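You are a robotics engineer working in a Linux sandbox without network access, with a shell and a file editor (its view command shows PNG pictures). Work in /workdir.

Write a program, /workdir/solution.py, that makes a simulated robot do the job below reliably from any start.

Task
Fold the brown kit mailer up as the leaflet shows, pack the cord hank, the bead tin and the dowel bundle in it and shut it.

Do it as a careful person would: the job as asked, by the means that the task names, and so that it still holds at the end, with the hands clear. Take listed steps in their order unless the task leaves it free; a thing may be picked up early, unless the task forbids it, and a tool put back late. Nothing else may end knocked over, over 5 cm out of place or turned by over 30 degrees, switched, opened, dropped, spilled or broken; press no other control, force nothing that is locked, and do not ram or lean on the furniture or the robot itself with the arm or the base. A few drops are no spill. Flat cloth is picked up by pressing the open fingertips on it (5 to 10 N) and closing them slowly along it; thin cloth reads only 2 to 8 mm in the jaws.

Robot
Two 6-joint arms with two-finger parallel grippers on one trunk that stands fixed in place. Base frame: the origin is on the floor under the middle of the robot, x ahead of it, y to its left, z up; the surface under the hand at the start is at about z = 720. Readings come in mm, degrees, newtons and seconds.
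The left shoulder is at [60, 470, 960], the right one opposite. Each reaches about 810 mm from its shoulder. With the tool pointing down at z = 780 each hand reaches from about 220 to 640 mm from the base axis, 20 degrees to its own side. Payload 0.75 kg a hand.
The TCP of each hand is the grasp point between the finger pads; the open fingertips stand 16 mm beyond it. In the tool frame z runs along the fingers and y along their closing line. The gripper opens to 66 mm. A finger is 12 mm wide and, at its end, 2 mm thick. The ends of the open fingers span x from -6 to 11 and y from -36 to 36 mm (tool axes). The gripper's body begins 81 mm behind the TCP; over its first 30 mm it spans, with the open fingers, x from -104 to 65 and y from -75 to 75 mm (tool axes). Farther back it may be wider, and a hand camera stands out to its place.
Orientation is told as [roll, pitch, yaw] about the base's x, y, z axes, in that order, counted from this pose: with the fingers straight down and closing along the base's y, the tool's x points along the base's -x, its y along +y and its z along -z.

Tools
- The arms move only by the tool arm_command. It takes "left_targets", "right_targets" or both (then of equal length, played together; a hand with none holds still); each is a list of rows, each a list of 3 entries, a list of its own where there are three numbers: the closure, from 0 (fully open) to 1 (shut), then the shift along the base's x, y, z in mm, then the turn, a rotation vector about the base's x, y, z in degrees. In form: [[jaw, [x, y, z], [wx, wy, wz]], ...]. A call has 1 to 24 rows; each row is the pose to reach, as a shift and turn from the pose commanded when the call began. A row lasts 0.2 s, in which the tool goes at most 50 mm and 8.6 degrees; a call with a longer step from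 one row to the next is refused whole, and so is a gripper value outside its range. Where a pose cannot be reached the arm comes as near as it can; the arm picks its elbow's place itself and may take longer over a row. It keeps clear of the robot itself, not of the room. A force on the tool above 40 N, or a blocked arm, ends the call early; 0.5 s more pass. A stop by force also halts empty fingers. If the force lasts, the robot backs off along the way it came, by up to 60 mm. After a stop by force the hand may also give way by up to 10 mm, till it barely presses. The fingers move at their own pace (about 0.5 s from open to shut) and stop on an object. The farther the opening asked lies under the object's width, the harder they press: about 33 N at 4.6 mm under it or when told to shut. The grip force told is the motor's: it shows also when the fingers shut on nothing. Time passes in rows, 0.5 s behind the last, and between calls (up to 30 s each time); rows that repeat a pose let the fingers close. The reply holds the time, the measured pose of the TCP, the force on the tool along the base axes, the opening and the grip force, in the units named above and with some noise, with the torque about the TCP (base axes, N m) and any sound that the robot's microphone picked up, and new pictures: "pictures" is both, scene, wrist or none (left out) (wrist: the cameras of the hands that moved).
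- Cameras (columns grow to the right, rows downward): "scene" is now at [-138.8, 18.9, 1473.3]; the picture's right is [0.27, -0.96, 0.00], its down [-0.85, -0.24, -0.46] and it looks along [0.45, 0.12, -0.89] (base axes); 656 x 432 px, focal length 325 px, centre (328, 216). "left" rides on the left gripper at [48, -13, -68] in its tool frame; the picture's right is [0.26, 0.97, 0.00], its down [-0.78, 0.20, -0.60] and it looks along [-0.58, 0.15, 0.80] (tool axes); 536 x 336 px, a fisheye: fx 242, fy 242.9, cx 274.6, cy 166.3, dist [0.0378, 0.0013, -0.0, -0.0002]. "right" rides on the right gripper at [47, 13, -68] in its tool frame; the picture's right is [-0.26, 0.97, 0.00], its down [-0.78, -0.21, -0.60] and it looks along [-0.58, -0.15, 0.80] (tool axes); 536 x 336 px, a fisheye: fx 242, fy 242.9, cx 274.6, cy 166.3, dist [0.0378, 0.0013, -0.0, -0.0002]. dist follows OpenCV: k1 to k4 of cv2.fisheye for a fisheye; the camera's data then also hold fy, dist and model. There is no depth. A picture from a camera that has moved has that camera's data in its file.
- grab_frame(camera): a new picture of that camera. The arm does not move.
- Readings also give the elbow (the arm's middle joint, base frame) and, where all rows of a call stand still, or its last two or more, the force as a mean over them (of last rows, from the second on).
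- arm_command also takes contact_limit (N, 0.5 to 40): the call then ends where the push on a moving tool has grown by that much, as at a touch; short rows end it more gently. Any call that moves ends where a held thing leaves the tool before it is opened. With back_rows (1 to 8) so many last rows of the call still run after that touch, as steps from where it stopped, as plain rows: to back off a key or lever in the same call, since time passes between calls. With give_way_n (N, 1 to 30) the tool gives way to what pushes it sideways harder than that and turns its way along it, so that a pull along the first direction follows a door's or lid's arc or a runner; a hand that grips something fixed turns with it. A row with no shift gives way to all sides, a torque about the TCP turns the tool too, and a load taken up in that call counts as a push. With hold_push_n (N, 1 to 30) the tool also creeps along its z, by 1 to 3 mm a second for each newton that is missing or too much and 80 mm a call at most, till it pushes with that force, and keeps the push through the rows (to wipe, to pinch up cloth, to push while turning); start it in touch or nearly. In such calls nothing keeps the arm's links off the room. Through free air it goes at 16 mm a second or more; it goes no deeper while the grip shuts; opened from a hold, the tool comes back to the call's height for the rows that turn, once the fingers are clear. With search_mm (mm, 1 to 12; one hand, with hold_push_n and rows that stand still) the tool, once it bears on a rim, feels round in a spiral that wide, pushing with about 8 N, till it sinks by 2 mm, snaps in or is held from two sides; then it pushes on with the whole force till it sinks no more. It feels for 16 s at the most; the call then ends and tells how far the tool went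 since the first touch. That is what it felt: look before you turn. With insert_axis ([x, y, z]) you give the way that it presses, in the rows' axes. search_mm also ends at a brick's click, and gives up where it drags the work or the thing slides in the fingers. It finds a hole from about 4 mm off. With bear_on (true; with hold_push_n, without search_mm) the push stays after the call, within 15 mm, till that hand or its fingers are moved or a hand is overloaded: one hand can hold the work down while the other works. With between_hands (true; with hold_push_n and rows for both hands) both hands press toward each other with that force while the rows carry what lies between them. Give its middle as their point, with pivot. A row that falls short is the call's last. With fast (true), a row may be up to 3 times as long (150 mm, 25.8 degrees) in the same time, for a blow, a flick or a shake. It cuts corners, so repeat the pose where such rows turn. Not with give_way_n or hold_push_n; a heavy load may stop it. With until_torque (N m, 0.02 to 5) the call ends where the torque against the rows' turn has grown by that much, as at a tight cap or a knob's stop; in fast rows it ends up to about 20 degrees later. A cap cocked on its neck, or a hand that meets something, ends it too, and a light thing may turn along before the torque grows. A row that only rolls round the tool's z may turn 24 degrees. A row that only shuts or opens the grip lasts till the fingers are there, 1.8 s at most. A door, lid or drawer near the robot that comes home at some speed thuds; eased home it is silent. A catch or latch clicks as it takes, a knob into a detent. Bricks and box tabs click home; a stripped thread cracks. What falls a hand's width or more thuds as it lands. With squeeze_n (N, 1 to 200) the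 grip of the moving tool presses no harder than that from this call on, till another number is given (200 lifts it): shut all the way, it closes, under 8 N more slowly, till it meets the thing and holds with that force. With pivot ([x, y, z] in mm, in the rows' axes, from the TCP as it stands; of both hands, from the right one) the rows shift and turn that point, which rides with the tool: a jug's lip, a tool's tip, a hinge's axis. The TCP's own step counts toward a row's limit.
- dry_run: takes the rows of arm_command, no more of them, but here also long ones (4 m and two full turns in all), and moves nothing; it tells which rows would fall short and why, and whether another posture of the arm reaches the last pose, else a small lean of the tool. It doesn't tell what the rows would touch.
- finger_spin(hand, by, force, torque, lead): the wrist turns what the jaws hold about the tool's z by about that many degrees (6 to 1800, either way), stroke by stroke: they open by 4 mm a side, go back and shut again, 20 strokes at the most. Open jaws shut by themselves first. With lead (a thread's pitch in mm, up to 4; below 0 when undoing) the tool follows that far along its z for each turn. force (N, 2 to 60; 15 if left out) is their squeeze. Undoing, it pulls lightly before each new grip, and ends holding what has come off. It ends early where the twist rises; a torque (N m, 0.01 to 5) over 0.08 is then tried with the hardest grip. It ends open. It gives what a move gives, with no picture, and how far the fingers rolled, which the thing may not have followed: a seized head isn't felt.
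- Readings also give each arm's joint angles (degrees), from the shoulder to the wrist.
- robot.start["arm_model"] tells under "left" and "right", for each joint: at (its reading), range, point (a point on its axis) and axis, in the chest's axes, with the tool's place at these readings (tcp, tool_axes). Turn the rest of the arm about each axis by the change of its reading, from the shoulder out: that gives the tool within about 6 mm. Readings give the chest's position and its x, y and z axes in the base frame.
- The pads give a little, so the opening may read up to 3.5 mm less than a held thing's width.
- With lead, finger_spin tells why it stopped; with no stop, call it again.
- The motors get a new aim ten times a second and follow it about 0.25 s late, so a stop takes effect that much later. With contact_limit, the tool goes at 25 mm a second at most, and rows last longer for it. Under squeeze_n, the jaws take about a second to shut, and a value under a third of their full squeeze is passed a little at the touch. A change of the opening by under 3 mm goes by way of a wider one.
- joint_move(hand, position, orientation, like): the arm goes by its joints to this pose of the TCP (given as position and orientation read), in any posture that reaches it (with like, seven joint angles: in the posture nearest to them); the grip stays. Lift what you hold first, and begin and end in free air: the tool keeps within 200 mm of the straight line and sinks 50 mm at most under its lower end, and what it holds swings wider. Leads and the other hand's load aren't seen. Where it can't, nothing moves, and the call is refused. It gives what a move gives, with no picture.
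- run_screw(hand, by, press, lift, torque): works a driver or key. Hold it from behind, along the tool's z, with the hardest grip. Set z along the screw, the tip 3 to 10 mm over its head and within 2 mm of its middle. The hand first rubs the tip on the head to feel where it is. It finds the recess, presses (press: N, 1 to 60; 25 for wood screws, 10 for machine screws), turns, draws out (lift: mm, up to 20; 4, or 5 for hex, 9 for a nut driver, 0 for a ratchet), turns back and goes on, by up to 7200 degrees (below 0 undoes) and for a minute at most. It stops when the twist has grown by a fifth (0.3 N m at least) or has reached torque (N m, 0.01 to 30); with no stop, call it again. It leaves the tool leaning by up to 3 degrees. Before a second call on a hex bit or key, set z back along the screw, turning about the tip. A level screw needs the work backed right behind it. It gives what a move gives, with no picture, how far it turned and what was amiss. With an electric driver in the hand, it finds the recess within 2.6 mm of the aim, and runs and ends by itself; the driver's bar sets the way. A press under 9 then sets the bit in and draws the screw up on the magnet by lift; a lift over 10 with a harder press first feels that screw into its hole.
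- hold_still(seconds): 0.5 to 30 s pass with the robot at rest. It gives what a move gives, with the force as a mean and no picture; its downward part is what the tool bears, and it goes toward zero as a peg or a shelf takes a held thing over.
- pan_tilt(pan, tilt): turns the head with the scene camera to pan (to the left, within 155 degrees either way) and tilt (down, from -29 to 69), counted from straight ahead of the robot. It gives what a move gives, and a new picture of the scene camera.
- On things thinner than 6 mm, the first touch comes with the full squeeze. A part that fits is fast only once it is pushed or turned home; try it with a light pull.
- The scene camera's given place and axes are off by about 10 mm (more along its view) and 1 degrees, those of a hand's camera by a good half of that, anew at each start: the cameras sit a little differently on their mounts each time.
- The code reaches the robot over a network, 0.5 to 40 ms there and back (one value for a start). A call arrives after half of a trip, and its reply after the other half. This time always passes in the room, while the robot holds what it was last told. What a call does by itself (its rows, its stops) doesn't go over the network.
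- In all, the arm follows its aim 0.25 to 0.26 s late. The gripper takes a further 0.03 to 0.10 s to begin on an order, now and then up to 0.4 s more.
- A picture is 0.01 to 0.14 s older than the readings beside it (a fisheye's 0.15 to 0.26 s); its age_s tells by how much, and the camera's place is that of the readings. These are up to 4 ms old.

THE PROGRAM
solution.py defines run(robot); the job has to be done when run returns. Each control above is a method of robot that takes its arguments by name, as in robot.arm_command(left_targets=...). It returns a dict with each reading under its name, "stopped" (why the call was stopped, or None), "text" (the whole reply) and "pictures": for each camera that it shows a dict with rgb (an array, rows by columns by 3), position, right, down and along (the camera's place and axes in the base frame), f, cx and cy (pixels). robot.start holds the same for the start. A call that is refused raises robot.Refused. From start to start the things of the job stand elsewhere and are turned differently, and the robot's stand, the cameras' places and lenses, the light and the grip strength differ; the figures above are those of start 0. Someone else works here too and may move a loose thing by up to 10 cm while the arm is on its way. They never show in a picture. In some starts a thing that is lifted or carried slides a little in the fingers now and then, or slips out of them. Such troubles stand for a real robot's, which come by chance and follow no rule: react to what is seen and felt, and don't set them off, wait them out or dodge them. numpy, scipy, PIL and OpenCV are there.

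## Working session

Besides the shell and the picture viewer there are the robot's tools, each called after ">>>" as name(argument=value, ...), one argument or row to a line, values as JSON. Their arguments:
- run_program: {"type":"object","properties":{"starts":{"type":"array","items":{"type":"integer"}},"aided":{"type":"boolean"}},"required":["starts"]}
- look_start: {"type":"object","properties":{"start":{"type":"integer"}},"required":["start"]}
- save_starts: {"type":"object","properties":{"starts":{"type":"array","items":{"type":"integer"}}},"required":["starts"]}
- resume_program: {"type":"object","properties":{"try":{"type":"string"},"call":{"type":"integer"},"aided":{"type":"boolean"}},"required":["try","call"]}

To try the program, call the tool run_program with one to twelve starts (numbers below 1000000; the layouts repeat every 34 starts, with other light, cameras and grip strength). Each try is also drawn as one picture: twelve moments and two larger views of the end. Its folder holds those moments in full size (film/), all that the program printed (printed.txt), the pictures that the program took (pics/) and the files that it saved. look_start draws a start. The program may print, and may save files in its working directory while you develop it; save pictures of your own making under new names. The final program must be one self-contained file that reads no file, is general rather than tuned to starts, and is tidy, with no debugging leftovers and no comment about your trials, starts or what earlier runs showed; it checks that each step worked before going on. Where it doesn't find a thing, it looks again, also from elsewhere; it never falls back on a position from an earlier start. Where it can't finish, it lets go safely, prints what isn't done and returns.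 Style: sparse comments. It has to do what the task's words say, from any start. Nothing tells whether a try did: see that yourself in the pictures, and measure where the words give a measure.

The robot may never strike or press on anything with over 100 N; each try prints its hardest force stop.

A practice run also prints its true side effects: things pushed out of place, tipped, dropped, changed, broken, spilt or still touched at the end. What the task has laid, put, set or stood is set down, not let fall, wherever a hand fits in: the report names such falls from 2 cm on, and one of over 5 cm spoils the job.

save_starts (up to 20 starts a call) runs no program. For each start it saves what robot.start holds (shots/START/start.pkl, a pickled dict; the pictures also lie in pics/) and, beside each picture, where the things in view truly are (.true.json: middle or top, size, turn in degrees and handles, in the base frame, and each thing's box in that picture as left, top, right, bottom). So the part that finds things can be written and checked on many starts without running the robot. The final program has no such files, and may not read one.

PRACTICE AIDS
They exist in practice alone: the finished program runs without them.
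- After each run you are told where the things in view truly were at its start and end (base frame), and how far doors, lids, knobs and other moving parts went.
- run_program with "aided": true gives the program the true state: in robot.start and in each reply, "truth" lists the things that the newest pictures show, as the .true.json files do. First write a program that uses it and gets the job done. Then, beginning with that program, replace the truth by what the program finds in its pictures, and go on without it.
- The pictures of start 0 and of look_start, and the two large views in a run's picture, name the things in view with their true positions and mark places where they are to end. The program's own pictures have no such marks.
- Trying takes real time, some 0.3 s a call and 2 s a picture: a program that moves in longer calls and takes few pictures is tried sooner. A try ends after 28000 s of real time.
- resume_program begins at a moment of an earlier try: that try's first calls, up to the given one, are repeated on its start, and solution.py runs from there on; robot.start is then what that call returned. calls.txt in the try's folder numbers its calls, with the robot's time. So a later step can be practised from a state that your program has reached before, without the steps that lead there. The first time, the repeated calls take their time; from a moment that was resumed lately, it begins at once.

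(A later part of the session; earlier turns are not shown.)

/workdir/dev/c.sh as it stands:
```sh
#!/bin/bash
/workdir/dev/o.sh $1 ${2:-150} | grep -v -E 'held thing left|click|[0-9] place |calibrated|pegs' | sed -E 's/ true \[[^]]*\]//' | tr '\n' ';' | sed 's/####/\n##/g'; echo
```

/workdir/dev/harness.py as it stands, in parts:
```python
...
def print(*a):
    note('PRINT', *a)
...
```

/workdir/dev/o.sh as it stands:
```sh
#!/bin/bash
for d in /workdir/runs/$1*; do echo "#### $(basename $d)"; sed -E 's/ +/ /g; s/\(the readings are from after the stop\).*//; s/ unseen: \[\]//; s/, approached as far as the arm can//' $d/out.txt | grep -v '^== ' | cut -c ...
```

>>> run_program(
  starts=[1,13,14,16,17,18,19,20],
  aided=true,
)

```text
start 1: the program ran to its end; ended at 1300 s after 506 calls; force stops 0; side effects: none; picture: runs/082_start1/film.png
truly, at the start (base frame, mm): brown kit mailer middle [379.0, -1.0, 721.0], turned -58.0 degrees; cord hank middle [491.0, 312.0, 730.0], turned -153.0 degrees; brown kit mailer inside top [382.0, 1.0, 723.0], turned -58.0 degrees; bead tin middle [321.0, 296.0, 730.0], turned -82.0 degrees; dowel bundle middle [547.0, -303.0, 728.0], turned 34.0 degrees; brown kit mailer left back ear middle [388.0, 139.0, 721.0], turned to 0.0 degrees (shut 90.0, open 0.0); brown kit mailer left inner wall middle [280.0, 157.0, 721.0], turned to 0.0 degrees (shut 90.0, open 0.0); brown kit mailer left wall top middle [297.0, 130.0, 721.0], turned to 0.0 degrees (shut 90.0, open 0.0); brown kit mailer front wall middle [309.0, -45.0, 721.0], turned to 0.0 degrees (shut 90.0, open 0.0); brown kit mailer left lid wing middle [464.0, 174.0, 721.0], turned to 0.0 degrees (shut 90.0, open 0.0); brown kit mailer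 left outer wall middle [314.0, 103.0, 721.0], turned to -0.0 degrees (shut 90.0, open 0.0); brown kit mailer right front ear middle [370.0, -140.0, 721.0], turned to -0.0 degrees (shut 90.0, open 0.0); brown kit mailer left front ear middle [249.0, 52.0, 721.0], turned to -0.0 degrees (shut 90.0, open 0.0); brown kit mailer back wall middle [449.0, 43.0, 721.0], turned to -0.0 degrees (shut 90.0, open 0.0); brown kit mailer right outer wall middle [444.0, -105.0, 721.0], turned to -0.0 degrees (shut 90.0, open 0.0); brown kit mailer lid middle [518.0, 87.0, 721.0], turned to -0.0 degrees (shut 90.0, open 0.0)
truly, at the end (base frame, mm): brown kit mailer middle [398.0, -1.0, 721.0], turned -92.0 degrees; dowel bundle middle [382.0, 0.0, 731.0], turned 88.0 degrees; brown kit mailer left wall top middle [401.0, 90.0, 780.0], turned to 88.6 degrees (shut 90.0, open 0.0); brown kit mailer right wall top middle [395.0, -91.0, 780.0], turned to 88.3 degrees (shut 90.0, open 0.0); brown kit mailer left front ear middle [368.0, 91.0, 752.0], turned to 89.4 degrees (shut 90.0, open 0.0); brown kit mailer right front ear middle [362.0, -90.0, 752.0], turned to 89.4 degrees (shut 90.0, open 0.0); brown kit mailer left lid wing middle [399.0, 78.0, 764.0], turned to 98.7 degrees (shut 90.0, open 0.0); brown kit mailer right lid wing middle [393.0, -80.0, 764.0], turned to 97.8 degrees (shut 90.0, open 0.0); brown kit mailer left outer wall middle [402.0, 93.0, 751.0], turned to 89.5 degrees (shut 90.0, open 0.0); brown kit mailer right outer wall middle [395.0, -94.0, 751.0], turned to 89.5 degrees (shut 90.0, open 0.0); brown kit mailer lid middle [399.0, -1.0, 785.0], turned to 83.1 degrees (shut 90.0, open 0.0); brown kit mailer tuck flap middle [346.0, 1.0, 764.0], turned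 to 94.1 degrees (shut 90.0, open 0.0); brown kit mailer front wall middle [341.0, 1.0, 750.0], turned to 83.9 degrees (shut 90.0, open 0.0); brown kit mailer back wall middle [451.0, -3.0, 751.0], turned to 91.3 degrees (shut 90.0, open 0.0); yellow cord peg middle [427.0, 417.0, 730.0], turned -90.0 degrees; yellow swag cord middle [339.0, 485.0, 724.0]
truly, parts that move: brown kit mailer left back ear turns from 90 (shut) to 0 (open) degrees: 0 at the start, -19.2 to 144.6 on the way, 89.4 at the end; brown kit mailer left inner wall turns from 90 (shut) to 0 (open) degrees: 0 at the start, -0.3 to 109.3 on the way, 90.6 at the end; brown kit mailer left wall top turns from 90 (shut) to 0 (open) degrees: 0 at the start, -0.8 to 94.4 on the way, 88.6 at the end; brown kit mailer front wall turns from 90 (shut) to 0 (open) degrees: 0 at the start, 0 to 142.6 on the way, 83.9 at the end; brown kit mailer left lid wing turns from 90 (shut) to 0 (open) degrees: 0 at the start, -6.1 to 166.4 on the way, 98.7 at the end; brown kit mailer left outer wall turns from 90 (shut) to 0 (open) degrees: -0 at the start, -0.6 to 90.7 on the way, 89.5 at the end; brown kit mailer right front ear turns from 90 (shut) to 0 (open) degrees: -0 at the start, -15 to 153.4 on the way, 89.4 at the end; brown kit mailer left front ear turns from 90 (shut) to 0 (open) degrees: -0 at the start, -12.9 to 155.9 on the way, 89.4 at the end

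start 13: the program ran to its end; ended at 1403 s after 534 calls; force stops 0; side effects: none; picture: runs/082_start13/film.png
truly, at the start (base frame, mm): brown kit mailer middle [331.0, 7.0, 721.0], turned -121.0 degrees; cord hank middle [517.0, 220.0, 730.0], turned -129.0 degrees; brown kit mailer inside top [334.0, 5.0, 723.0], turned -121.0 degrees; bead tin middle [418.0, 315.0, 730.0], turned -31.0 degrees; dowel bundle middle [399.0, -301.0, 728.0], turned 177.0 degrees; brown kit mailer right back ear middle [343.0, -132.0, 721.0], turned to 0.0 degrees (shut 90.0, open 0.0); brown kit mailer right outer wall middle [268.0, -98.0, 721.0], turned to -0.0 degrees (shut 90.0, open 0.0); brown kit mailer back wall middle [402.0, -35.0, 721.0], turned to -0.0 degrees (shut 90.0, open 0.0); brown kit mailer right wall top middle [252.0, -126.0, 721.0], turned to 0.0 degrees (shut 90.0, open 0.0); brown kit mailer right lid wing middle [420.0, -166.0, 721.0], turned to 0.0 degrees (shut 90.0, open 0.0); brown kit mailer right inner wall middle [236.0, -154.0, 721.0], turned to 0.0 degrees (shut 90.0, open 0.0); brown kit mailer lid middle [472.0, -77.0, 721.0], turned to -0.0 degrees (shut 90.0, open 0.0); brown kit mailer right front ear middle [203.0, -49.0, 721.0], turned to -0.0 degrees (shut 90.0, open 0.0); brown kit mailer front wall middle [259.0, 49.0, 721.0], turned to 0.0 degrees (shut 90.0, open 0.0); brown kit mailer left back ear middle [459.0, 63.0, 721.0], turned to 0.0 degrees (shut 90.0, open 0.0); brown kit mailer left outer wall middle [393.0, 112.0, 721.0], turned to -0.0 degrees (shut 90.0, open 0.0)
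truly, at the end (base frame, mm): brown kit mailer middle [407.0, 14.0, 721.0], turned -92.0 degrees; brown kit mailer left wall top middle [410.0, 104.0, 780.0], turned to 88.2 degrees (shut 90.0, open 0.0); brown kit mailer right wall top middle [403.0, -76.0, 780.0], turned to 84.5 degrees (shut 90.0, open 0.0); brown kit mailer left front ear middle [376.0, 105.0, 752.0], turned to 89.4 degrees (shut 90.0, open 0.0); brown kit mailer left lid wing middle [407.0, 93.0, 764.0], turned to 98.7 degrees (shut 90.0, open 0.0); brown kit mailer right front ear middle [370.0, -75.0, 752.0], turned to 89.4 degrees (shut 90.0, open 0.0); brown kit mailer right lid wing middle [402.0, -64.0, 764.0], turned to 101.7 degrees (shut 90.0, open 0.0); brown kit mailer left outer wall middle [410.0, 107.0, 751.0], turned to 89.5 degrees (shut 90.0, open 0.0); brown kit mailer right outer wall middle [403.0, -80.0, 751.0], turned to 89.5 degrees (shut 90.0, open 0.0); brown kit mailer lid middle [407.0, 14.0, 785.0], turned to 83.1 degrees (shut 90.0, open 0.0); brown kit mailer tuck flap middle [354.0, 16.0, 764.0], turned to 94.1 degrees (shut 90.0, open 0.0); brown kit mailer front wall middle [349.0, 16.0, 750.0], turned to 83.8 degrees (shut 90.0, open 0.0); yellow cord peg middle [327.0, 417.0, 730.0], turned -90.0 degrees; green cord peg middle [492.0, 468.0, 730.0], turned -90.0 degrees; yellow swag cord middle [239.0, 485.0, 724.0]; green swag cord middle [422.0, 510.0, 725.0]
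truly, parts that move: brown kit mailer right back ear turns from 90 (shut) to 0 (open) degrees: 0 at the start, -17.5 to 146.7 on the way, 89.5 at the end; brown kit mailer right outer wall turns from 90 (shut) to 0 (open) degrees: -0 at the start, -1.4 to 90.5 on the way, 89.5 at the end; brown kit mailer back wall turns from 90 (shut) to 0 (open) degrees: -0 at the start, -0 to 92.8 on the way, 91.3 at the end; brown kit mailer right wall top turns from 90 (shut) to 0 (open) degrees: 0 at the start, -0.9 to 98 on the way, 84.5 at the end; brown kit mailer right lid wing turns from 90 (shut) to 0 (open) degrees: 0 at the start, -39.1 to 171.2 on the way, 101.7 at the end; brown kit mailer right inner wall turns from 90 (shut) to 0 (open) degrees: 0 at the start, 0 to 107.4 on the way, 94.8 at the end; brown kit mailer lid turns from 90 (shut) to 0 (open) degrees: -0 at the start, -6.5 to 91.2 on the way, 83.1 at the end; brown kit mailer right front ear turns from 90 (shut) to 0 (open) degrees: -0 at the start, -21.5 to 147.4 on the way, 89.4 at the end

start 14: the program ran to its end; ended at 1363 s after 525 calls; force stops 0; side effects: none; picture: runs/082_start14/film.png
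truly, at the start (base frame, mm): brown kit mailer middle [343.0, 16.0, 721.0], turned -91.0 degrees; cord hank middle [587.0, 211.0, 730.0], turned -115.0 degrees; brown kit mailer inside top [347.0, 16.0, 723.0], turned -91.0 degrees; bead tin middle [462.0, 215.0, 730.0], turned 17.0 degrees; dowel bundle middle [479.0, -205.0, 728.0], turned -31.0 degrees; brown kit mailer right back ear middle [423.0, -99.0, 721.0], turned to 0.0 degrees (shut 90.0, open 0.0); brown kit mailer right outer wall middle [341.0, -107.0, 721.0], turned to -0.0 degrees (shut 90.0, open 0.0); brown kit mailer right wall top middle [340.0, -139.0, 721.0], turned to 0.0 degrees (shut 90.0, open 0.0); brown kit mailer right inner wall middle [339.0, -171.0, 721.0], turned to 0.0 degrees (shut 90.0, open 0.0); brown kit mailer right lid wing middle [506.0, -91.0, 721.0], turned to 0.0 degrees (shut 90.0, open 0.0); brown kit mailer back wall middle [427.0, 14.0, 721.0], turned to -0.0 degrees (shut 90.0, open 0.0); brown kit mailer right front ear middle [259.0, -96.0, 721.0], turned to -0.0 degrees (shut 90.0, open 0.0); brown kit mailer left wall top middle [347.0, 171.0, 721.0], turned to 0.0 degrees (shut 90.0, open 0.0); brown kit mailer left inner wall middle [347.0, 202.0, 721.0], turned to 0.0 degrees (shut 90.0, open 0.0); brown kit mailer left outer wall middle [346.0, 138.0, 721.0], turned to -0.0 degrees (shut 90.0, open 0.0); brown kit mailer lid middle [508.0, 12.0, 721.0], turned to -0.0 degrees (shut 90.0, open 0.0)
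truly, at the end (base frame, mm): brown kit mailer middle [388.0, 13.0, 721.0], turned -88.0 degrees; brown kit mailer left wall top middle [385.0, 103.0, 780.0], turned to 88.9 degrees (shut 90.0, open 0.0); brown kit mailer right wall top middle [391.0, -77.0, 780.0], turned to 89.9 degrees (shut 90.0, open 0.0); brown kit mailer left front ear middle [352.0, 102.0, 751.0], turned to 89.4 degrees (shut 90.0, open 0.0); brown kit mailer right front ear middle [358.0, -78.0, 751.0], turned to 89.4 degrees (shut 90.0, open 0.0); brown kit mailer left lid wing middle [384.0, 93.0, 763.0], turned to 94.6 degrees (shut 90.0, open 0.0); brown kit mailer right lid wing middle [389.0, -67.0, 763.0], turned to 96.6 degrees (shut 90.0, open 0.0); brown kit mailer left outer wall middle [385.0, 106.0, 751.0], turned to 89.5 degrees (shut 90.0, open 0.0); brown kit mailer right outer wall middle [391.0, -81.0, 751.0], turned to 89.5 degrees (shut 90.0, open 0.0); brown kit mailer left inner wall middle [385.0, 99.0, 751.0], turned to 90.4 degrees (shut 90.0, open 0.0); brown kit mailer right inner wall middle [391.0, -73.0, 751.0], turned to 89.4 degrees (shut 90.0, open 0.0); brown kit mailer lid middle [389.0, 13.0, 784.0], turned to 83.7 degrees (shut 90.0, open 0.0); brown kit mailer tuck flap middle [336.0, 11.0, 763.0], turned to 93.8 degrees (shut 90.0, open 0.0); brown kit mailer front wall middle [331.0, 11.0, 750.0], turned to 84.1 degrees (shut 90.0, open 0.0); yellow cord peg middle [377.0, 367.0, 730.0], turned -90.0 degrees; yellow swag cord middle [289.0, 435.0, 724.0]
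truly, parts that move: brown kit mailer right back ear turns from 90 (shut) to 0 (open) degrees: 0 at the start, -19.9 to 146.6 on the way, 89.5 at the end; brown kit mailer right outer wall turns from 90 (shut) to 0 (open) degrees: -0 at the start, -1.7 to 90.6 on the way, 89.5 at the end; brown kit mailer right wall top turns from 90 (shut) to 0 (open) degrees: 0 at the start, -0.6 to 97.9 on the way, 89.9 at the end; brown kit mailer right inner wall turns from 90 (shut) to 0 (open) degrees: 0 at the start, 0 to 109.5 on the way, 89.4 at the end; brown kit mailer right lid wing turns from 90 (shut) to 0 (open) degrees: 0 at the start, -18.2 to 162.7 on the way, 96.6 at the end; brown kit mailer back wall turns from 90 (shut) to 0 (open) degrees: -0 at the start, -0 to 97.7 on the way, 91.3 at the end; brown kit mailer right front ear turns from 90 (shut) to 0 (open) degrees: -0 at the start, -23.5 to 150.1 on the way, 89.4 at the end; brown kit mailer left wall top turns from 90 (shut) to 0 (open) degrees: 0 at the start, -0.8 to 97.9 on the way, 88.9 at the end

start 16: the program ran to its end; ended at 1300 s after 532 calls; force stops 0; side effects: none; picture: runs/082_start16/film.png
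truly, at the start (base frame, mm): brown kit mailer middle [279.0, -84.0, 721.0], turned -107.0 degrees; cord hank middle [479.0, 55.0, 730.0], turned -109.0 degrees; brown kit mailer inside top [283.0, -85.0, 723.0], turned -107.0 degrees; bead tin middle [431.0, 168.0, 730.0], turned 2.0 degrees; dowel bundle middle [482.0, -342.0, 728.0], turned -110.0 degrees; brown kit mailer left inner wall middle [335.0, 94.0, 721.0], turned to 0.0 degrees (shut 90.0, open 0.0); brown kit mailer left wall top middle [326.0, 64.0, 721.0], turned to 0.0 degrees (shut 90.0, open 0.0); brown kit mailer right back ear middle [324.0, -217.0, 721.0], turned to 0.0 degrees (shut 90.0, open 0.0); brown kit mailer left outer wall middle [316.0, 33.0, 721.0], turned to -0.0 degrees (shut 90.0, open 0.0); brown kit mailer right lid wing middle [406.0, -232.0, 721.0], turned to 0.0 degrees (shut 90.0, open 0.0); brown kit mailer right outer wall middle [243.0, -201.0, 721.0], turned to -0.0 degrees (shut 90.0, open 0.0); brown kit mailer right wall top middle [233.0, -232.0, 721.0], turned to 0.0 degrees (shut 90.0, open 0.0); brown kit mailer left front ear middle [235.0, 49.0, 721.0], turned to -0.0 degrees (shut 90.0, open 0.0); brown kit mailer left back ear middle [391.0, 0.0, 721.0], turned to 0.0 degrees (shut 90.0, open 0.0); brown kit mailer right inner wall middle [224.0, -262.0, 721.0], turned to 0.0 degrees (shut 90.0, open 0.0); brown kit mailer back wall middle [359.0, -109.0, 721.0], turned to -0.0 degrees (shut 90.0, open 0.0)
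truly, at the end (base frame, mm): brown kit mailer middle [389.0, -10.0, 721.0], turned -87.0 degrees; brown kit mailer left wall top middle [385.0, 81.0, 780.0], turned to 84.6 degrees (shut 90.0, open 0.0); brown kit mailer right wall top middle [394.0, -100.0, 780.0], turned to 81.2 degrees (shut 90.0, open 0.0); brown kit mailer left front ear middle [351.0, 79.0, 752.0], turned to 89.7 degrees (shut 90.0, open 0.0); brown kit mailer right front ear middle [360.0, -101.0, 752.0], turned to 89.4 degrees (shut 90.0, open 0.0); brown kit mailer left lid wing middle [383.0, 70.0, 763.0], turned to 95.2 degrees (shut 90.0, open 0.0); brown kit mailer right lid wing middle [392.0, -89.0, 763.0], turned to 97.2 degrees (shut 90.0, open 0.0); brown kit mailer left outer wall middle [385.0, 84.0, 751.0], turned to 89.5 degrees (shut 90.0, open 0.0); brown kit mailer right outer wall middle [394.0, -103.0, 751.0], turned to 89.6 degrees (shut 90.0, open 0.0); brown kit mailer lid middle [390.0, -9.0, 784.0], turned to 84.0 degrees (shut 90.0, open 0.0); brown kit mailer tuck flap middle [337.0, -12.0, 762.0], turned to 93.4 degrees (shut 90.0, open 0.0); brown kit mailer front wall middle [332.0, -12.0, 750.0], turned to 83.2 degrees (shut 90.0, open 0.0); yellow cord peg middle [327.0, 317.0, 730.0], turned -90.0 degrees; yellow swag cord middle [239.0, 385.0, 724.0]; green cord peg middle [492.0, 368.0, 730.0], turned -90.0 degrees; green swag cord middle [422.0, 410.0, 725.0]
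truly, parts that move: brown kit mailer left inner wall turns from 90 (shut) to 0 (open) degrees: 0 at the start, 0 to 109.4 on the way, 94.7 at the end; brown kit mailer left wall top turns from 90 (shut) to 0 (open) degrees: 0 at the start, -0.9 to 86.8 on the way, 84.6 at the end; brown kit mailer right back ear turns from 90 (shut) to 0 (open) degrees: 0 at the start, -17.5 to 142.6 on the way, 89.5 at the end; brown kit mailer left outer wall turns from 90 (shut) to 0 (open) degrees: -0 at the start, -0.6 to 91.3 on the way, 89.5 at the end; brown kit mailer right lid wing turns from 90 (shut) to 0 (open) degrees: 0 at the start, -14.4 to 163.5 on the way, 97.2 at the end; brown kit mailer right outer wall turns from 90 (shut) to 0 (open) degrees: -0 at the start, -0.9 to 91.6 on the way, 89.6 at the end; brown kit mailer right wall top turns from 90 (shut) to 0 (open) degrees: 0 at the start, -0.8 to 89.8 on the way, 81.2 at the end; brown kit mailer left front ear turns from 90 (shut) to 0 (open) degrees: -0 at the start, -6.7 to 147.4 on the way, 89.7 at the end

start 17: the program ran to its end; ended at 1247 s after 495 calls; force stops 0; side effects: none; picture: runs/082_start17/film.png
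truly, at the start (base frame, mm): brown kit mailer middle [271.0, 4.0, 721.0], turned -67.0 degrees; cord hank middle [519.0, 240.0, 730.0], turned 97.0 degrees; brown kit mailer inside top [274.0, 5.0, 723.0], turned -67.0 degrees; bead tin middle [332.0, 283.0, 730.0], turned 139.0 degrees; dowel bundle middle [396.0, -259.0, 728.0], turned 68.0 degrees; brown kit mailer right wall top middle [332.0, -139.0, 721.0], turned to 0.0 degrees (shut 90.0, open 0.0); brown kit mailer right outer wall middle [319.0, -109.0, 721.0], turned to -0.0 degrees (shut 90.0, open 0.0); brown kit mailer right inner wall middle [344.0, -168.0, 721.0], turned to 0.0 degrees (shut 90.0, open 0.0); green cord peg middle [492.0, 418.0, 730.0], turned -90.0 degrees; yellow cord peg middle [327.0, 367.0, 730.0], turned -90.0 degrees; brown kit mailer right back ear middle [390.0, -69.0, 721.0], turned to 0.0 degrees (shut 90.0, open 0.0); brown kit mailer right front ear middle [240.0, -133.0, 721.0], turned to -0.0 degrees (shut 90.0, open 0.0); brown kit mailer left lid wing middle [382.0, 164.0, 721.0], turned to 0.0 degrees (shut 90.0, open 0.0); green swag cord middle [422.0, 460.0, 725.0]; brown kit mailer back wall middle [347.0, 36.0, 721.0], turned to -0.0 degrees (shut 90.0, open 0.0); brown kit mailer front wall middle [195.0, -29.0, 721.0], turned to 0.0 degrees (shut 90.0, open 0.0)
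truly, at the end (base frame, mm): brown kit mailer right wall top middle [400.0, -89.0, 779.0], turned to 91.7 degrees (shut 90.0, open 0.0); brown kit mailer left wall top middle [381.0, 90.0, 779.0], turned to 91.7 degrees (shut 90.0, open 0.0); brown kit mailer right front ear middle [367.0, -93.0, 751.0], turned to 89.6 degrees (shut 90.0, open 0.0); brown kit mailer left front ear middle [349.0, 87.0, 751.0], turned to 89.4 degrees (shut 90.0, open 0.0); brown kit mailer right lid wing middle [399.0, -78.0, 757.0], turned to 99.7 degrees (shut 90.0, open 0.0); brown kit mailer right outer wall middle [400.0, -93.0, 751.0], turned to 89.5 degrees (shut 90.0, open 0.0); brown kit mailer right inner wall middle [400.0, -85.0, 751.0], turned to 87.6 degrees (shut 90.0, open 0.0); brown kit mailer left lid wing middle [383.0, 80.0, 757.0], turned to 96.5 degrees (shut 90.0, open 0.0); brown kit mailer left outer wall middle [381.0, 93.0, 751.0], turned to 89.5 degrees (shut 90.0, open 0.0); brown kit mailer left inner wall middle [382.0, 86.0, 751.0], turned to 87.6 degrees (shut 90.0, open 0.0); brown kit mailer lid middle [391.0, 0.0, 778.0], turned to 90.4 degrees (shut 90.0, open 0.0); brown kit mailer tuck flap middle [339.0, -5.0, 751.0], turned to 89.0 degrees (shut 90.0, open 0.0); brown kit mailer front wall middle [334.0, -5.0, 750.0], turned to 84.6 degrees (shut 90.0, open 0.0); brown kit mailer back wall middle [444.0, 6.0, 751.0], turned to 91.3 degrees (shut 90.0, open 0.0); yellow cord peg middle [327.0, 367.0, 730.0], turned -90.0 degrees; yellow swag cord middle [239.0, 435.0, 724.0]
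truly, parts that move: brown kit mailer right wall top turns from 90 (shut) to 0 (open) degrees: 0 at the start, -0.9 to 98.4 on the way, 91.7 at the end; brown kit mailer right outer wall turns from 90 (shut) to 0 (open) degrees: -0 at the start, -3 to 90.7 on the way, 89.5 at the end; brown kit mailer right inner wall turns from 90 (shut) to 0 (open) degrees: 0 at the start, -0.4 to 104.8 on the way, 87.6 at the end; brown kit mailer right back ear turns from 90 (shut) to 0 (open) degrees: 0 at the start, -17 to 147.1 on the way, 89.5 at the end; brown kit mailer right front ear turns from 90 (shut) to 0 (open) degrees: -0 at the start, -23.1 to 155.7 on the way, 89.6 at the end; brown kit mailer left lid wing turns from 90 (shut) to 0 (open) degrees: 0 at the start, -10.9 to 162.6 on the way, 96.5 at the end; brown kit mailer back wall turns from 90 (shut) to 0 (open) degrees: -0 at the start, -0.1 to 95.3 on the way, 91.3 at the end; brown kit mailer front wall turns from 90 (shut) to 0 (open) degrees: 0 at the start, 0 to 146 on the way, 84.6 at the end

start 18: the program ran to its end; ended at 1171 s after 482 calls; force stops 0; side effects: none; picture: runs/082_start18/film.png
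truly, at the start (base frame, mm): brown kit mailer middle [298.0, -60.0, 721.0], turned -74.0 degrees; cord hank middle [483.0, 176.0, 730.0], turned 139.0 degrees; brown kit mailer inside top [302.0, -59.0, 723.0], turned -74.0 degrees; bead tin middle [374.0, 189.0, 730.0], turned -100.0 degrees; dowel bundle middle [495.0, -381.0, 728.0], turned 143.0 degrees; brown kit mailer right inner wall middle [349.0, -240.0, 721.0], turned to 0.0 degrees (shut 90.0, open 0.0); brown kit mailer right wall top middle [340.0, -209.0, 721.0], turned to 0.0 degrees (shut 90.0, open 0.0); brown kit mailer right back ear middle [408.0, -147.0, 721.0], turned to 0.0 degrees (shut 90.0, open 0.0); brown kit mailer right outer wall middle [332.0, -178.0, 721.0], turned to -0.0 degrees (shut 90.0, open 0.0); brown kit mailer left back ear middle [346.0, 72.0, 721.0], turned to 0.0 degrees (shut 90.0, open 0.0); brown kit mailer left wall top middle [256.0, 89.0, 721.0], turned to 0.0 degrees (shut 90.0, open 0.0); brown kit mailer right lid wing middle [485.0, -114.0, 721.0], turned to 0.0 degrees (shut 90.0, open 0.0); brown kit mailer left outer wall middle [265.0, 58.0, 721.0], turned to -0.0 degrees (shut 90.0, open 0.0); brown kit mailer left inner wall middle [248.0, 120.0, 721.0], turned to 0.0 degrees (shut 90.0, open 0.0); brown kit mailer left lid wing middle [429.0, 84.0, 721.0], turned to 0.0 degrees (shut 90.0, open 0.0); brown kit mailer back wall middle [378.0, -37.0, 721.0], turned to -0.0 degrees (shut 90.0, open 0.0)
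truly, at the end (base frame, mm): brown kit mailer left wall top middle [380.0, 63.0, 780.0], turned to 88.5 degrees (shut 90.0, open 0.0); brown kit mailer right wall top middle [391.0, -117.0, 780.0], turned to 88.9 degrees (shut 90.0, open 0.0); brown kit mailer left front ear middle [347.0, 61.0, 751.0], turned to 89.4 degrees (shut 90.0, open 0.0); brown kit mailer right front ear middle [358.0, -119.0, 751.0], turned to 89.8 degrees (shut 90.0, open 0.0); brown kit mailer left outer wall middle [380.0, 66.0, 751.0], turned to 89.5 degrees (shut 90.0, open 0.0); brown kit mailer left lid wing middle [381.0, 53.0, 756.0], turned to 95.4 degrees (shut 90.0, open 0.0); brown kit mailer left inner wall middle [380.0, 59.0, 751.0], turned to 90.8 degrees (shut 90.0, open 0.0); brown kit mailer right outer wall middle [391.0, -120.0, 751.0], turned to 89.5 degrees (shut 90.0, open 0.0); brown kit mailer right lid wing middle [391.0, -106.0, 756.0], turned to 97.2 degrees (shut 90.0, open 0.0); brown kit mailer right inner wall middle [391.0, -113.0, 751.0], turned to 90.4 degrees (shut 90.0, open 0.0); brown kit mailer lid middle [386.0, -27.0, 777.0], turned to 91.1 degrees (shut 90.0, open 0.0); brown kit mailer front wall middle [329.0, -31.0, 750.0], turned to 84.0 degrees (shut 90.0, open 0.0); brown kit mailer tuck flap middle [334.0, -30.0, 749.0], turned to 88.3 degrees (shut 90.0, open 0.0); brown kit mailer back wall middle [439.0, -24.0, 751.0], turned to 91.3 degrees (shut 90.0, open 0.0); yellow cord peg middle [327.0, 317.0, 730.0], turned -90.0 degrees; yellow swag cord middle [239.0, 385.0, 724.0]
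truly, parts that move: brown kit mailer right inner wall turns from 90 (shut) to 0 (open) degrees: 0 at the start, 0 to 109.4 on the way, 90.4 at the end; brown kit mailer right wall top turns from 90 (shut) to 0 (open) degrees: 0 at the start, -0.9 to 97.1 on the way, 88.9 at the end; brown kit mailer right back ear turns from 90 (shut) to 0 (open) degrees: 0 at the start, -18.1 to 144.2 on the way, 89.5 at the end; brown kit mailer right outer wall turns from 90 (shut) to 0 (open) degrees: -0 at the start, -1 to 90.7 on the way, 89.5 at the end; brown kit mailer left back ear turns from 90 (shut) to 0 (open) degrees: 0 at the start, -18.1 to 145.2 on the way, 89.4 at the end; brown kit mailer left wall top turns from 90 (shut) to 0 (open) degrees: 0 at the start, -0.7 to 96.9 on the way, 88.5 at the end; brown kit mailer right lid wing turns from 90 (shut) to 0 (open) degrees: 0 at the start, -18 to 163.6 on the way, 97.2 at the end; brown kit mailer left outer wall turns from 90 (shut) to 0 (open) degrees: -0 at the start, -0.4 to 90.6 on the way, 89.5 at the end

start 19: the program ran to its end; ended at 1374 s after 543 calls; force stops 0; side effects: none; picture: runs/082_start19/film.png
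truly, at the start (base frame, mm): brown kit mailer middle [298.0, 55.0, 721.0], turned -116.0 degrees; cord hank middle [529.0, 265.0, 730.0], turned -61.0 degrees; brown kit mailer inside top [302.0, 53.0, 723.0], turned -116.0 degrees; bead tin middle [440.0, 331.0, 730.0], turned -54.0 degrees; dowel bundle middle [344.0, -212.0, 728.0], turned 89.0 degrees; brown kit mailer right outer wall middle [244.0, -55.0, 721.0], turned to -0.0 degrees (shut 90.0, open 0.0); brown kit mailer right back ear middle [321.0, -83.0, 721.0], turned to 0.0 degrees (shut 90.0, open 0.0); brown kit mailer right wall top middle [229.0, -84.0, 721.0], turned to 0.0 degrees (shut 90.0, open 0.0); brown kit mailer right inner wall middle [215.0, -112.0, 721.0], turned to 0.0 degrees (shut 90.0, open 0.0); brown kit mailer back wall middle [373.0, 18.0, 721.0], turned to -0.0 degrees (shut 90.0, open 0.0); brown kit mailer right front ear middle [174.0, -10.0, 721.0], turned to -0.0 degrees (shut 90.0, open 0.0); brown kit mailer right lid wing middle [400.0, -111.0, 721.0], turned to 0.0 degrees (shut 90.0, open 0.0); brown kit mailer front wall middle [224.0, 92.0, 721.0], turned to 0.0 degrees (shut 90.0, open 0.0); brown kit mailer lid middle [445.0, -18.0, 721.0], turned to -0.0 degrees (shut 90.0, open 0.0); brown kit mailer left back ear middle [422.0, 120.0, 721.0], turned to 0.0 degrees (shut 90.0, open 0.0); brown kit mailer left outer wall middle [353.0, 165.0, 721.0], turned to -0.0 degrees (shut 90.0, open 0.0)
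truly, at the end (base frame, mm): brown kit mailer middle [386.0, 10.0, 721.0], turned -86.0 degrees; cord hank middle [416.0, 36.0, 733.0], turned -86.0 degrees; brown kit mailer inside top [390.0, 10.0, 723.0], turned -86.0 degrees; bead tin middle [412.0, -31.0, 733.0], turned -113.0 degrees; dowel bundle middle [370.0, 17.0, 731.0], turned 95.0 degrees; brown kit mailer left lid wing middle [377.0, 89.0, 792.0], turned to 96.1 degrees (shut 90.0, open 0.0); brown kit mailer right lid wing middle [389.0, -70.0, 792.0], turned to 95.8 degrees (shut 90.0, open 0.0); brown kit mailer left wall top middle [379.0, 100.0, 780.0], turned to 86.4 degrees (shut 90.0, open 0.0); brown kit mailer right wall top middle [393.0, -80.0, 780.0], turned to 88.3 degrees (shut 90.0, open 0.0); brown kit mailer tuck flap middle [327.0, 5.0, 838.0], turned to 36.2 degrees (shut 90.0, open 0.0); brown kit mailer left front ear middle [346.0, 97.0, 751.0], turned to 89.4 degrees (shut 90.0, open 0.0); brown kit mailer right front ear middle [360.0, -83.0, 751.0], turned to 89.5 degrees (shut 90.0, open 0.0); brown kit mailer left outer wall middle [379.0, 103.0, 751.0], turned to 89.5 degrees (shut 90.0, open 0.0); brown kit mailer right outer wall middle [393.0, -83.0, 751.0], turned to 89.5 degrees (shut 90.0, open 0.0); brown kit mailer lid middle [396.0, 11.0, 809.0], turned to 54.3 degrees (shut 90.0, open 0.0); brown kit mailer front wall middle [329.0, 6.0, 750.0], turned to 83.9 degrees (shut 90.0, open 0.0)
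truly, parts that move: brown kit mailer right outer wall turns from 90 (shut) to 0 (open) degrees: -0 at the start, -2.5 to 90.5 on the way, 89.5 at the end; brown kit mailer right back ear turns from 90 (shut) to 0 (open) degrees: 0 at the start, -17.8 to 143.8 on the way, 89.5 at the end; brown kit mailer right wall top turns from 90 (shut) to 0 (open) degrees: 0 at the start, -0.8 to 95.5 on the way, 88.3 at the end; brown kit mailer right inner wall turns from 90 (shut) to 0 (open) degrees: 0 at the start, 0 to 109 on the way, 91.1 at the end; brown kit mailer back wall turns from 90 (shut) to 0 (open) degrees: -0 at the start, -0 to 95.2 on the way, 83.7 at the end; brown kit mailer right front ear turns from 90 (shut) to 0 (open) degrees: -0 at the start, -22.5 to 154.3 on the way, 89.5 at the end; brown kit mailer right lid wing turns from 90 (shut) to 0 (open) degrees: 0 at the start, -13.9 to 161.6 on the way, 95.8 at the end; brown kit mailer front wall turns from 90 (shut) to 0 (open) degrees: 0 at the start, 0 to 146 on the way, 83.9 at the end

start 20: the program ran to its end; ended at 1356 s after 553 calls; force stops 0; side effects: none; picture: runs/082_start20/film.png
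truly, at the start (base frame, mm): brown kit mailer middle [282.0, -105.0, 721.0], turned -101.0 degrees; cord hank middle [315.0, 170.0, 730.0], turned 141.0 degrees; brown kit mailer inside top [286.0, -106.0, 723.0], turned -101.0 degrees; bead tin middle [495.0, 84.0, 730.0], turned 176.0 degrees; dowel bundle middle [436.0, -321.0, 728.0], turned 153.0 degrees; brown kit mailer left inner wall middle [319.0, 78.0, 721.0], turned to 0.0 degrees (shut 90.0, open 0.0); brown kit mailer left wall top middle [312.0, 47.0, 721.0], turned to 0.0 degrees (shut 90.0, open 0.0); brown kit mailer left outer wall middle [306.0, 15.0, 721.0], turned to -0.0 degrees (shut 90.0, open 0.0); brown kit mailer left back ear middle [384.0, -10.0, 721.0], turned to 0.0 degrees (shut 90.0, open 0.0); brown kit mailer left front ear middle [224.0, 23.0, 721.0], turned to -0.0 degrees (shut 90.0, open 0.0); brown kit mailer left lid wing middle [464.0, -37.0, 721.0], turned to 0.0 degrees (shut 90.0, open 0.0); brown kit mailer right back ear middle [339.0, -232.0, 721.0], turned to 0.0 degrees (shut 90.0, open 0.0); yellow cord peg middle [327.0, 267.0, 730.0], turned -90.0 degrees; brown kit mailer right outer wall middle [257.0, -225.0, 721.0], turned to -0.0 degrees (shut 90.0, open 0.0); brown kit mailer right lid wing middle [423.0, -239.0, 721.0], turned to 0.0 degrees (shut 90.0, open 0.0); brown kit mailer right wall top middle [251.0, -257.0, 721.0], turned to 0.0 degrees (shut 90.0, open 0.0)
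truly, at the end (base frame, mm): brown kit mailer left wall top middle [387.0, 52.0, 780.0], turned to 89.6 degrees (shut 90.0, open 0.0); brown kit mailer right wall top middle [395.0, -128.0, 780.0], turned to 87.6 degrees (shut 90.0, open 0.0); brown kit mailer left front ear middle [353.0, 51.0, 752.0], turned to 89.5 degrees (shut 90.0, open 0.0); brown kit mailer right front ear middle [361.0, -129.0, 752.0], turned to 89.5 degrees (shut 90.0, open 0.0); brown kit mailer left outer wall middle [387.0, 56.0, 751.0], turned to 89.5 degrees (shut 90.0, open 0.0); brown kit mailer left lid wing middle [388.0, 42.0, 756.0], turned to 96.3 degrees (shut 90.0, open 0.0); brown kit mailer left inner wall middle [387.0, 49.0, 751.0], turned to 89.7 degrees (shut 90.0, open 0.0); brown kit mailer right outer wall middle [395.0, -131.0, 751.0], turned to 89.5 degrees (shut 90.0, open 0.0); brown kit mailer right lid wing middle [395.0, -116.0, 756.0], turned to 99.1 degrees (shut 90.0, open 0.0); brown kit mailer right inner wall middle [395.0, -124.0, 751.0], turned to 91.6 degrees (shut 90.0, open 0.0); brown kit mailer lid middle [391.0, -38.0, 777.0], turned to 91.2 degrees (shut 90.0, open 0.0); brown kit mailer front wall middle [334.0, -40.0, 750.0], turned to 83.9 degrees (shut 90.0, open 0.0); brown kit mailer tuck flap middle [339.0, -40.0, 749.0], turned to 88.2 degrees (shut 90.0, open 0.0); yellow cord peg middle [327.0, 267.0, 730.0], turned -90.0 degrees; brown kit mailer back wall middle [444.0, -35.0, 751.0], turned to 91.3 degrees (shut 90.0, open 0.0); yellow swag cord middle [239.0, 335.0, 724.0]
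truly, parts that move: brown kit mailer left inner wall turns from 90 (shut) to 0 (open) degrees: 0 at the start, 0 to 109.1 on the way, 89.7 at the end; brown kit mailer left wall top turns from 90 (shut) to 0 (open) degrees: 0 at the start, -0.8 to 96.8 on the way, 89.6 at the end; brown kit mailer left outer wall turns from 90 (shut) to 0 (open) degrees: -0 at the start, -0.7 to 90.8 on the way, 89.5 at the end; brown kit mailer left back ear turns from 90 (shut) to 0 (open) degrees: 0 at the start, -15.3 to 147.4 on the way, 89.4 at the end; brown kit mailer left front ear turns from 90 (shut) to 0 (open) degrees: -0 at the start, -19 to 156.2 on the way, 89.5 at the end; brown kit mailer left lid wing turns from 90 (shut) to 0 (open) degrees: 0 at the start, -8.8 to 162.4 on the way, 96.3 at the end; brown kit mailer right back ear turns from 90 (shut) to 0 (open) degrees: 0 at the start, -15.3 to 143.8 on the way, 89.5 at the end; brown kit mailer right outer wall turns from 90 (shut) to 0 (open) degrees: -0 at the start, -3.1 to 90.8 on the way, 89.5 at the end
```

```bash
cd /workdir; dev/c.sh 082 | python3 -c "
import sys,re
for l in sys.stdin:
    p=l.strip().split(';')
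    if len(p)<2: continue
    i=max(k for k,x in enumerate(p) if 'locate' in x)
    keep=[x for x in p[1:i] if 'PRINT' in x or '!!' in x]+[re.sub(r'seen \[[^]]*\]| (err|shift) \[[^]]*\]','',x) for x in p[i+1:]]
    print(p[0],';'.join(x[:130] for x in keep))
"
```

```text
## 082_start1 403  s0.93 B=83(85) Lid=6(3) Tk=74(77);420  s0.94 B=82(84) Lid=6(3) lW=39(34);433  s0.95 B=82 Lid=2(-4) lW=103(99);447  s0.96 B=83(84) Lid=1(1) rW=38(35);460  s0.95 B=85 Lid=-2(-4) rW=97(98);485  s0.98 Lid=84(84) Tk=120(94);492  s0.99 Lid=84(83) Tk=88(94);499  s1.00 Lid=83(83) Tk=116(94);506  s0.97 Lid=92(83) Tk=85(94);== END call 506 clock 1300 real 1604;
## 082_start13 PRINT move the cord hank out of the way: the cord hank is not in the fingers;437  s0.86 B=82(84) Lid=4(1) Tk=74(77);451  s0.88 B=82(84) Lid=5(1) lW=36(35);464  s0.91 B=82 Lid=1(-6) lW=98(99);478  s0.90 B=82(84) Lid=3(-1) rW=26(24);491  s0.93 B=84 Lid=-2(-6) rW=99(102);513  s1.00 Lid=83(83) Tk=112(94);520  s1.00 Lid=83(83) Tk=111(94);527  s1.00 Lid=83(83) Tk=112(94);534  s1.00 Lid=83(83) Tk=112(94);GAVE UP could not shut the lid;
## 082_start14  !! 204 ['reach:261', 'turn_ears:1371', 'placed:1814'] ["left hand out of reach: row 4 (row 4: the arm would meet the robot's body;PRINT turn in the left ears: an arm fell short;426  s0.97 B=85(86) Lid=4(1) Tk=72(77);440  s0.99 B=83(85) Lid=6(1) lW=37(34);453  s0.99 B=84 Lid=1(-6) lW=100(96);467  s0.98 B=83(84) Lid=4(1) rW=36(34);480  s0.98 B=84 Lid=0(-5) rW=97(97);504  s0.99 Lid=85(84) Tk=88(94);511  s1.00 Lid=84(84) Tk=110(94);518  s0.99 Lid=85(84) Tk=110(94);525  s0.99 Lid=85(84) Tk=88(94);GAVE UP could not shut the lid;
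## 082_start16  !! 195 ['reach:261', 'turn_ears:1371', 'placed:1814'] ["left hand out of reach: row 5 (row 5: the arm would meet the robot's body;PRINT turn in the left ears: an arm fell short;453  s0.91 B=81(83) Lid=7(2) Tk=72(77);469  s0.92 B=81(83) Lid=7(3) lW=38(34);482  s0.92 B=82 Lid=3(-4) lW=97(98);496  s0.90 B=82(83) Lid=5(2) rW=33(35);510  s0.88 B=80 Lid=6(-3) rW=95(97);532  s0.94 Lid=87(84) Tk=86(93);== END call 532 clock 1300 real 1522;
## 082_start17 PRINT lift the lid: a flap slid off the right fingertip;PRINT roll the right wall: a flap slid off the right fingertip;417  s0.92 B=84(86) Lid=4(1) Tk=74(77);431  s0.93 B=83(86) Lid=5(1) lW=38(33);444  s0.95 B=83 Lid=1(-5) lW=96(97);458  s0.94 B=83(84) Lid=1(-0) rW=37(35);472  s0.94 B=84 Lid=-0(-5) rW=100(100);495  s1.00 Lid=93(90) Tk=84(89);== END call 495 clock 1247 real 1512;
## 082_start18 405  s0.96 B=84(86) Lid=6(3) Tk=72(76);419  s0.97 B=83(85) Lid=6(3) lW=37(34);432  s0.96 B=83 Lid=2(-4) lW=94(96);446  s0.95 B=83(84) Lid=4(2) rW=36(35);460  s0.94 B=84 Lid=1(-4) rW=97(97);482  s0.98 Lid=94(91) Tk=83(88);== END call 482 clock 1171 real 1383;
## 082_start19 407  s0.94 B=83(85) Lid=3(-0) Tk=74(78);421  s0.95 B=83(84) Lid=4(1) lW=35(34);435  s0.94 B=82 Lid=2(-5) lW=95(98);449  s0.95 B=82(84) Lid=4(1) rW=33(34);462  s0.93 B=82 Lid=1(-5) rW=93(96);485  s0.96 Lid=57(54) Tk=38(38);505  s0.96 Lid=57(54) Tk=37(37);524  s0.97 Lid=57(54) Tk=37(36);543  s0.94 Lid=57(54) Tk=37(36);GAVE UP could not shut the lid;
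## 082_start20  !! 226 ['reach:261', 'turn_ears:1371', 'placed:1814'] ["left hand out of reach: row 4 (row 4: the arm would meet the robot's body;PRINT turn in the left ears: an arm fell short;468  s0.92 B=83(85) Lid=8(6) Tk=75(76);482  s0.92 B=82(85) Lid=9(6) lW=36(33);496  s0.89 B=81 Lid=7(-0) lW=98(96);511  s0.88 B=82(84) Lid=7(4) rW=34(35);525  s0.87 B=81 Lid=7(0) rW=94(99);553  s0.96 Lid=98(91) Tk=80(88);== END call 553 clock 1356 real 1637;
```

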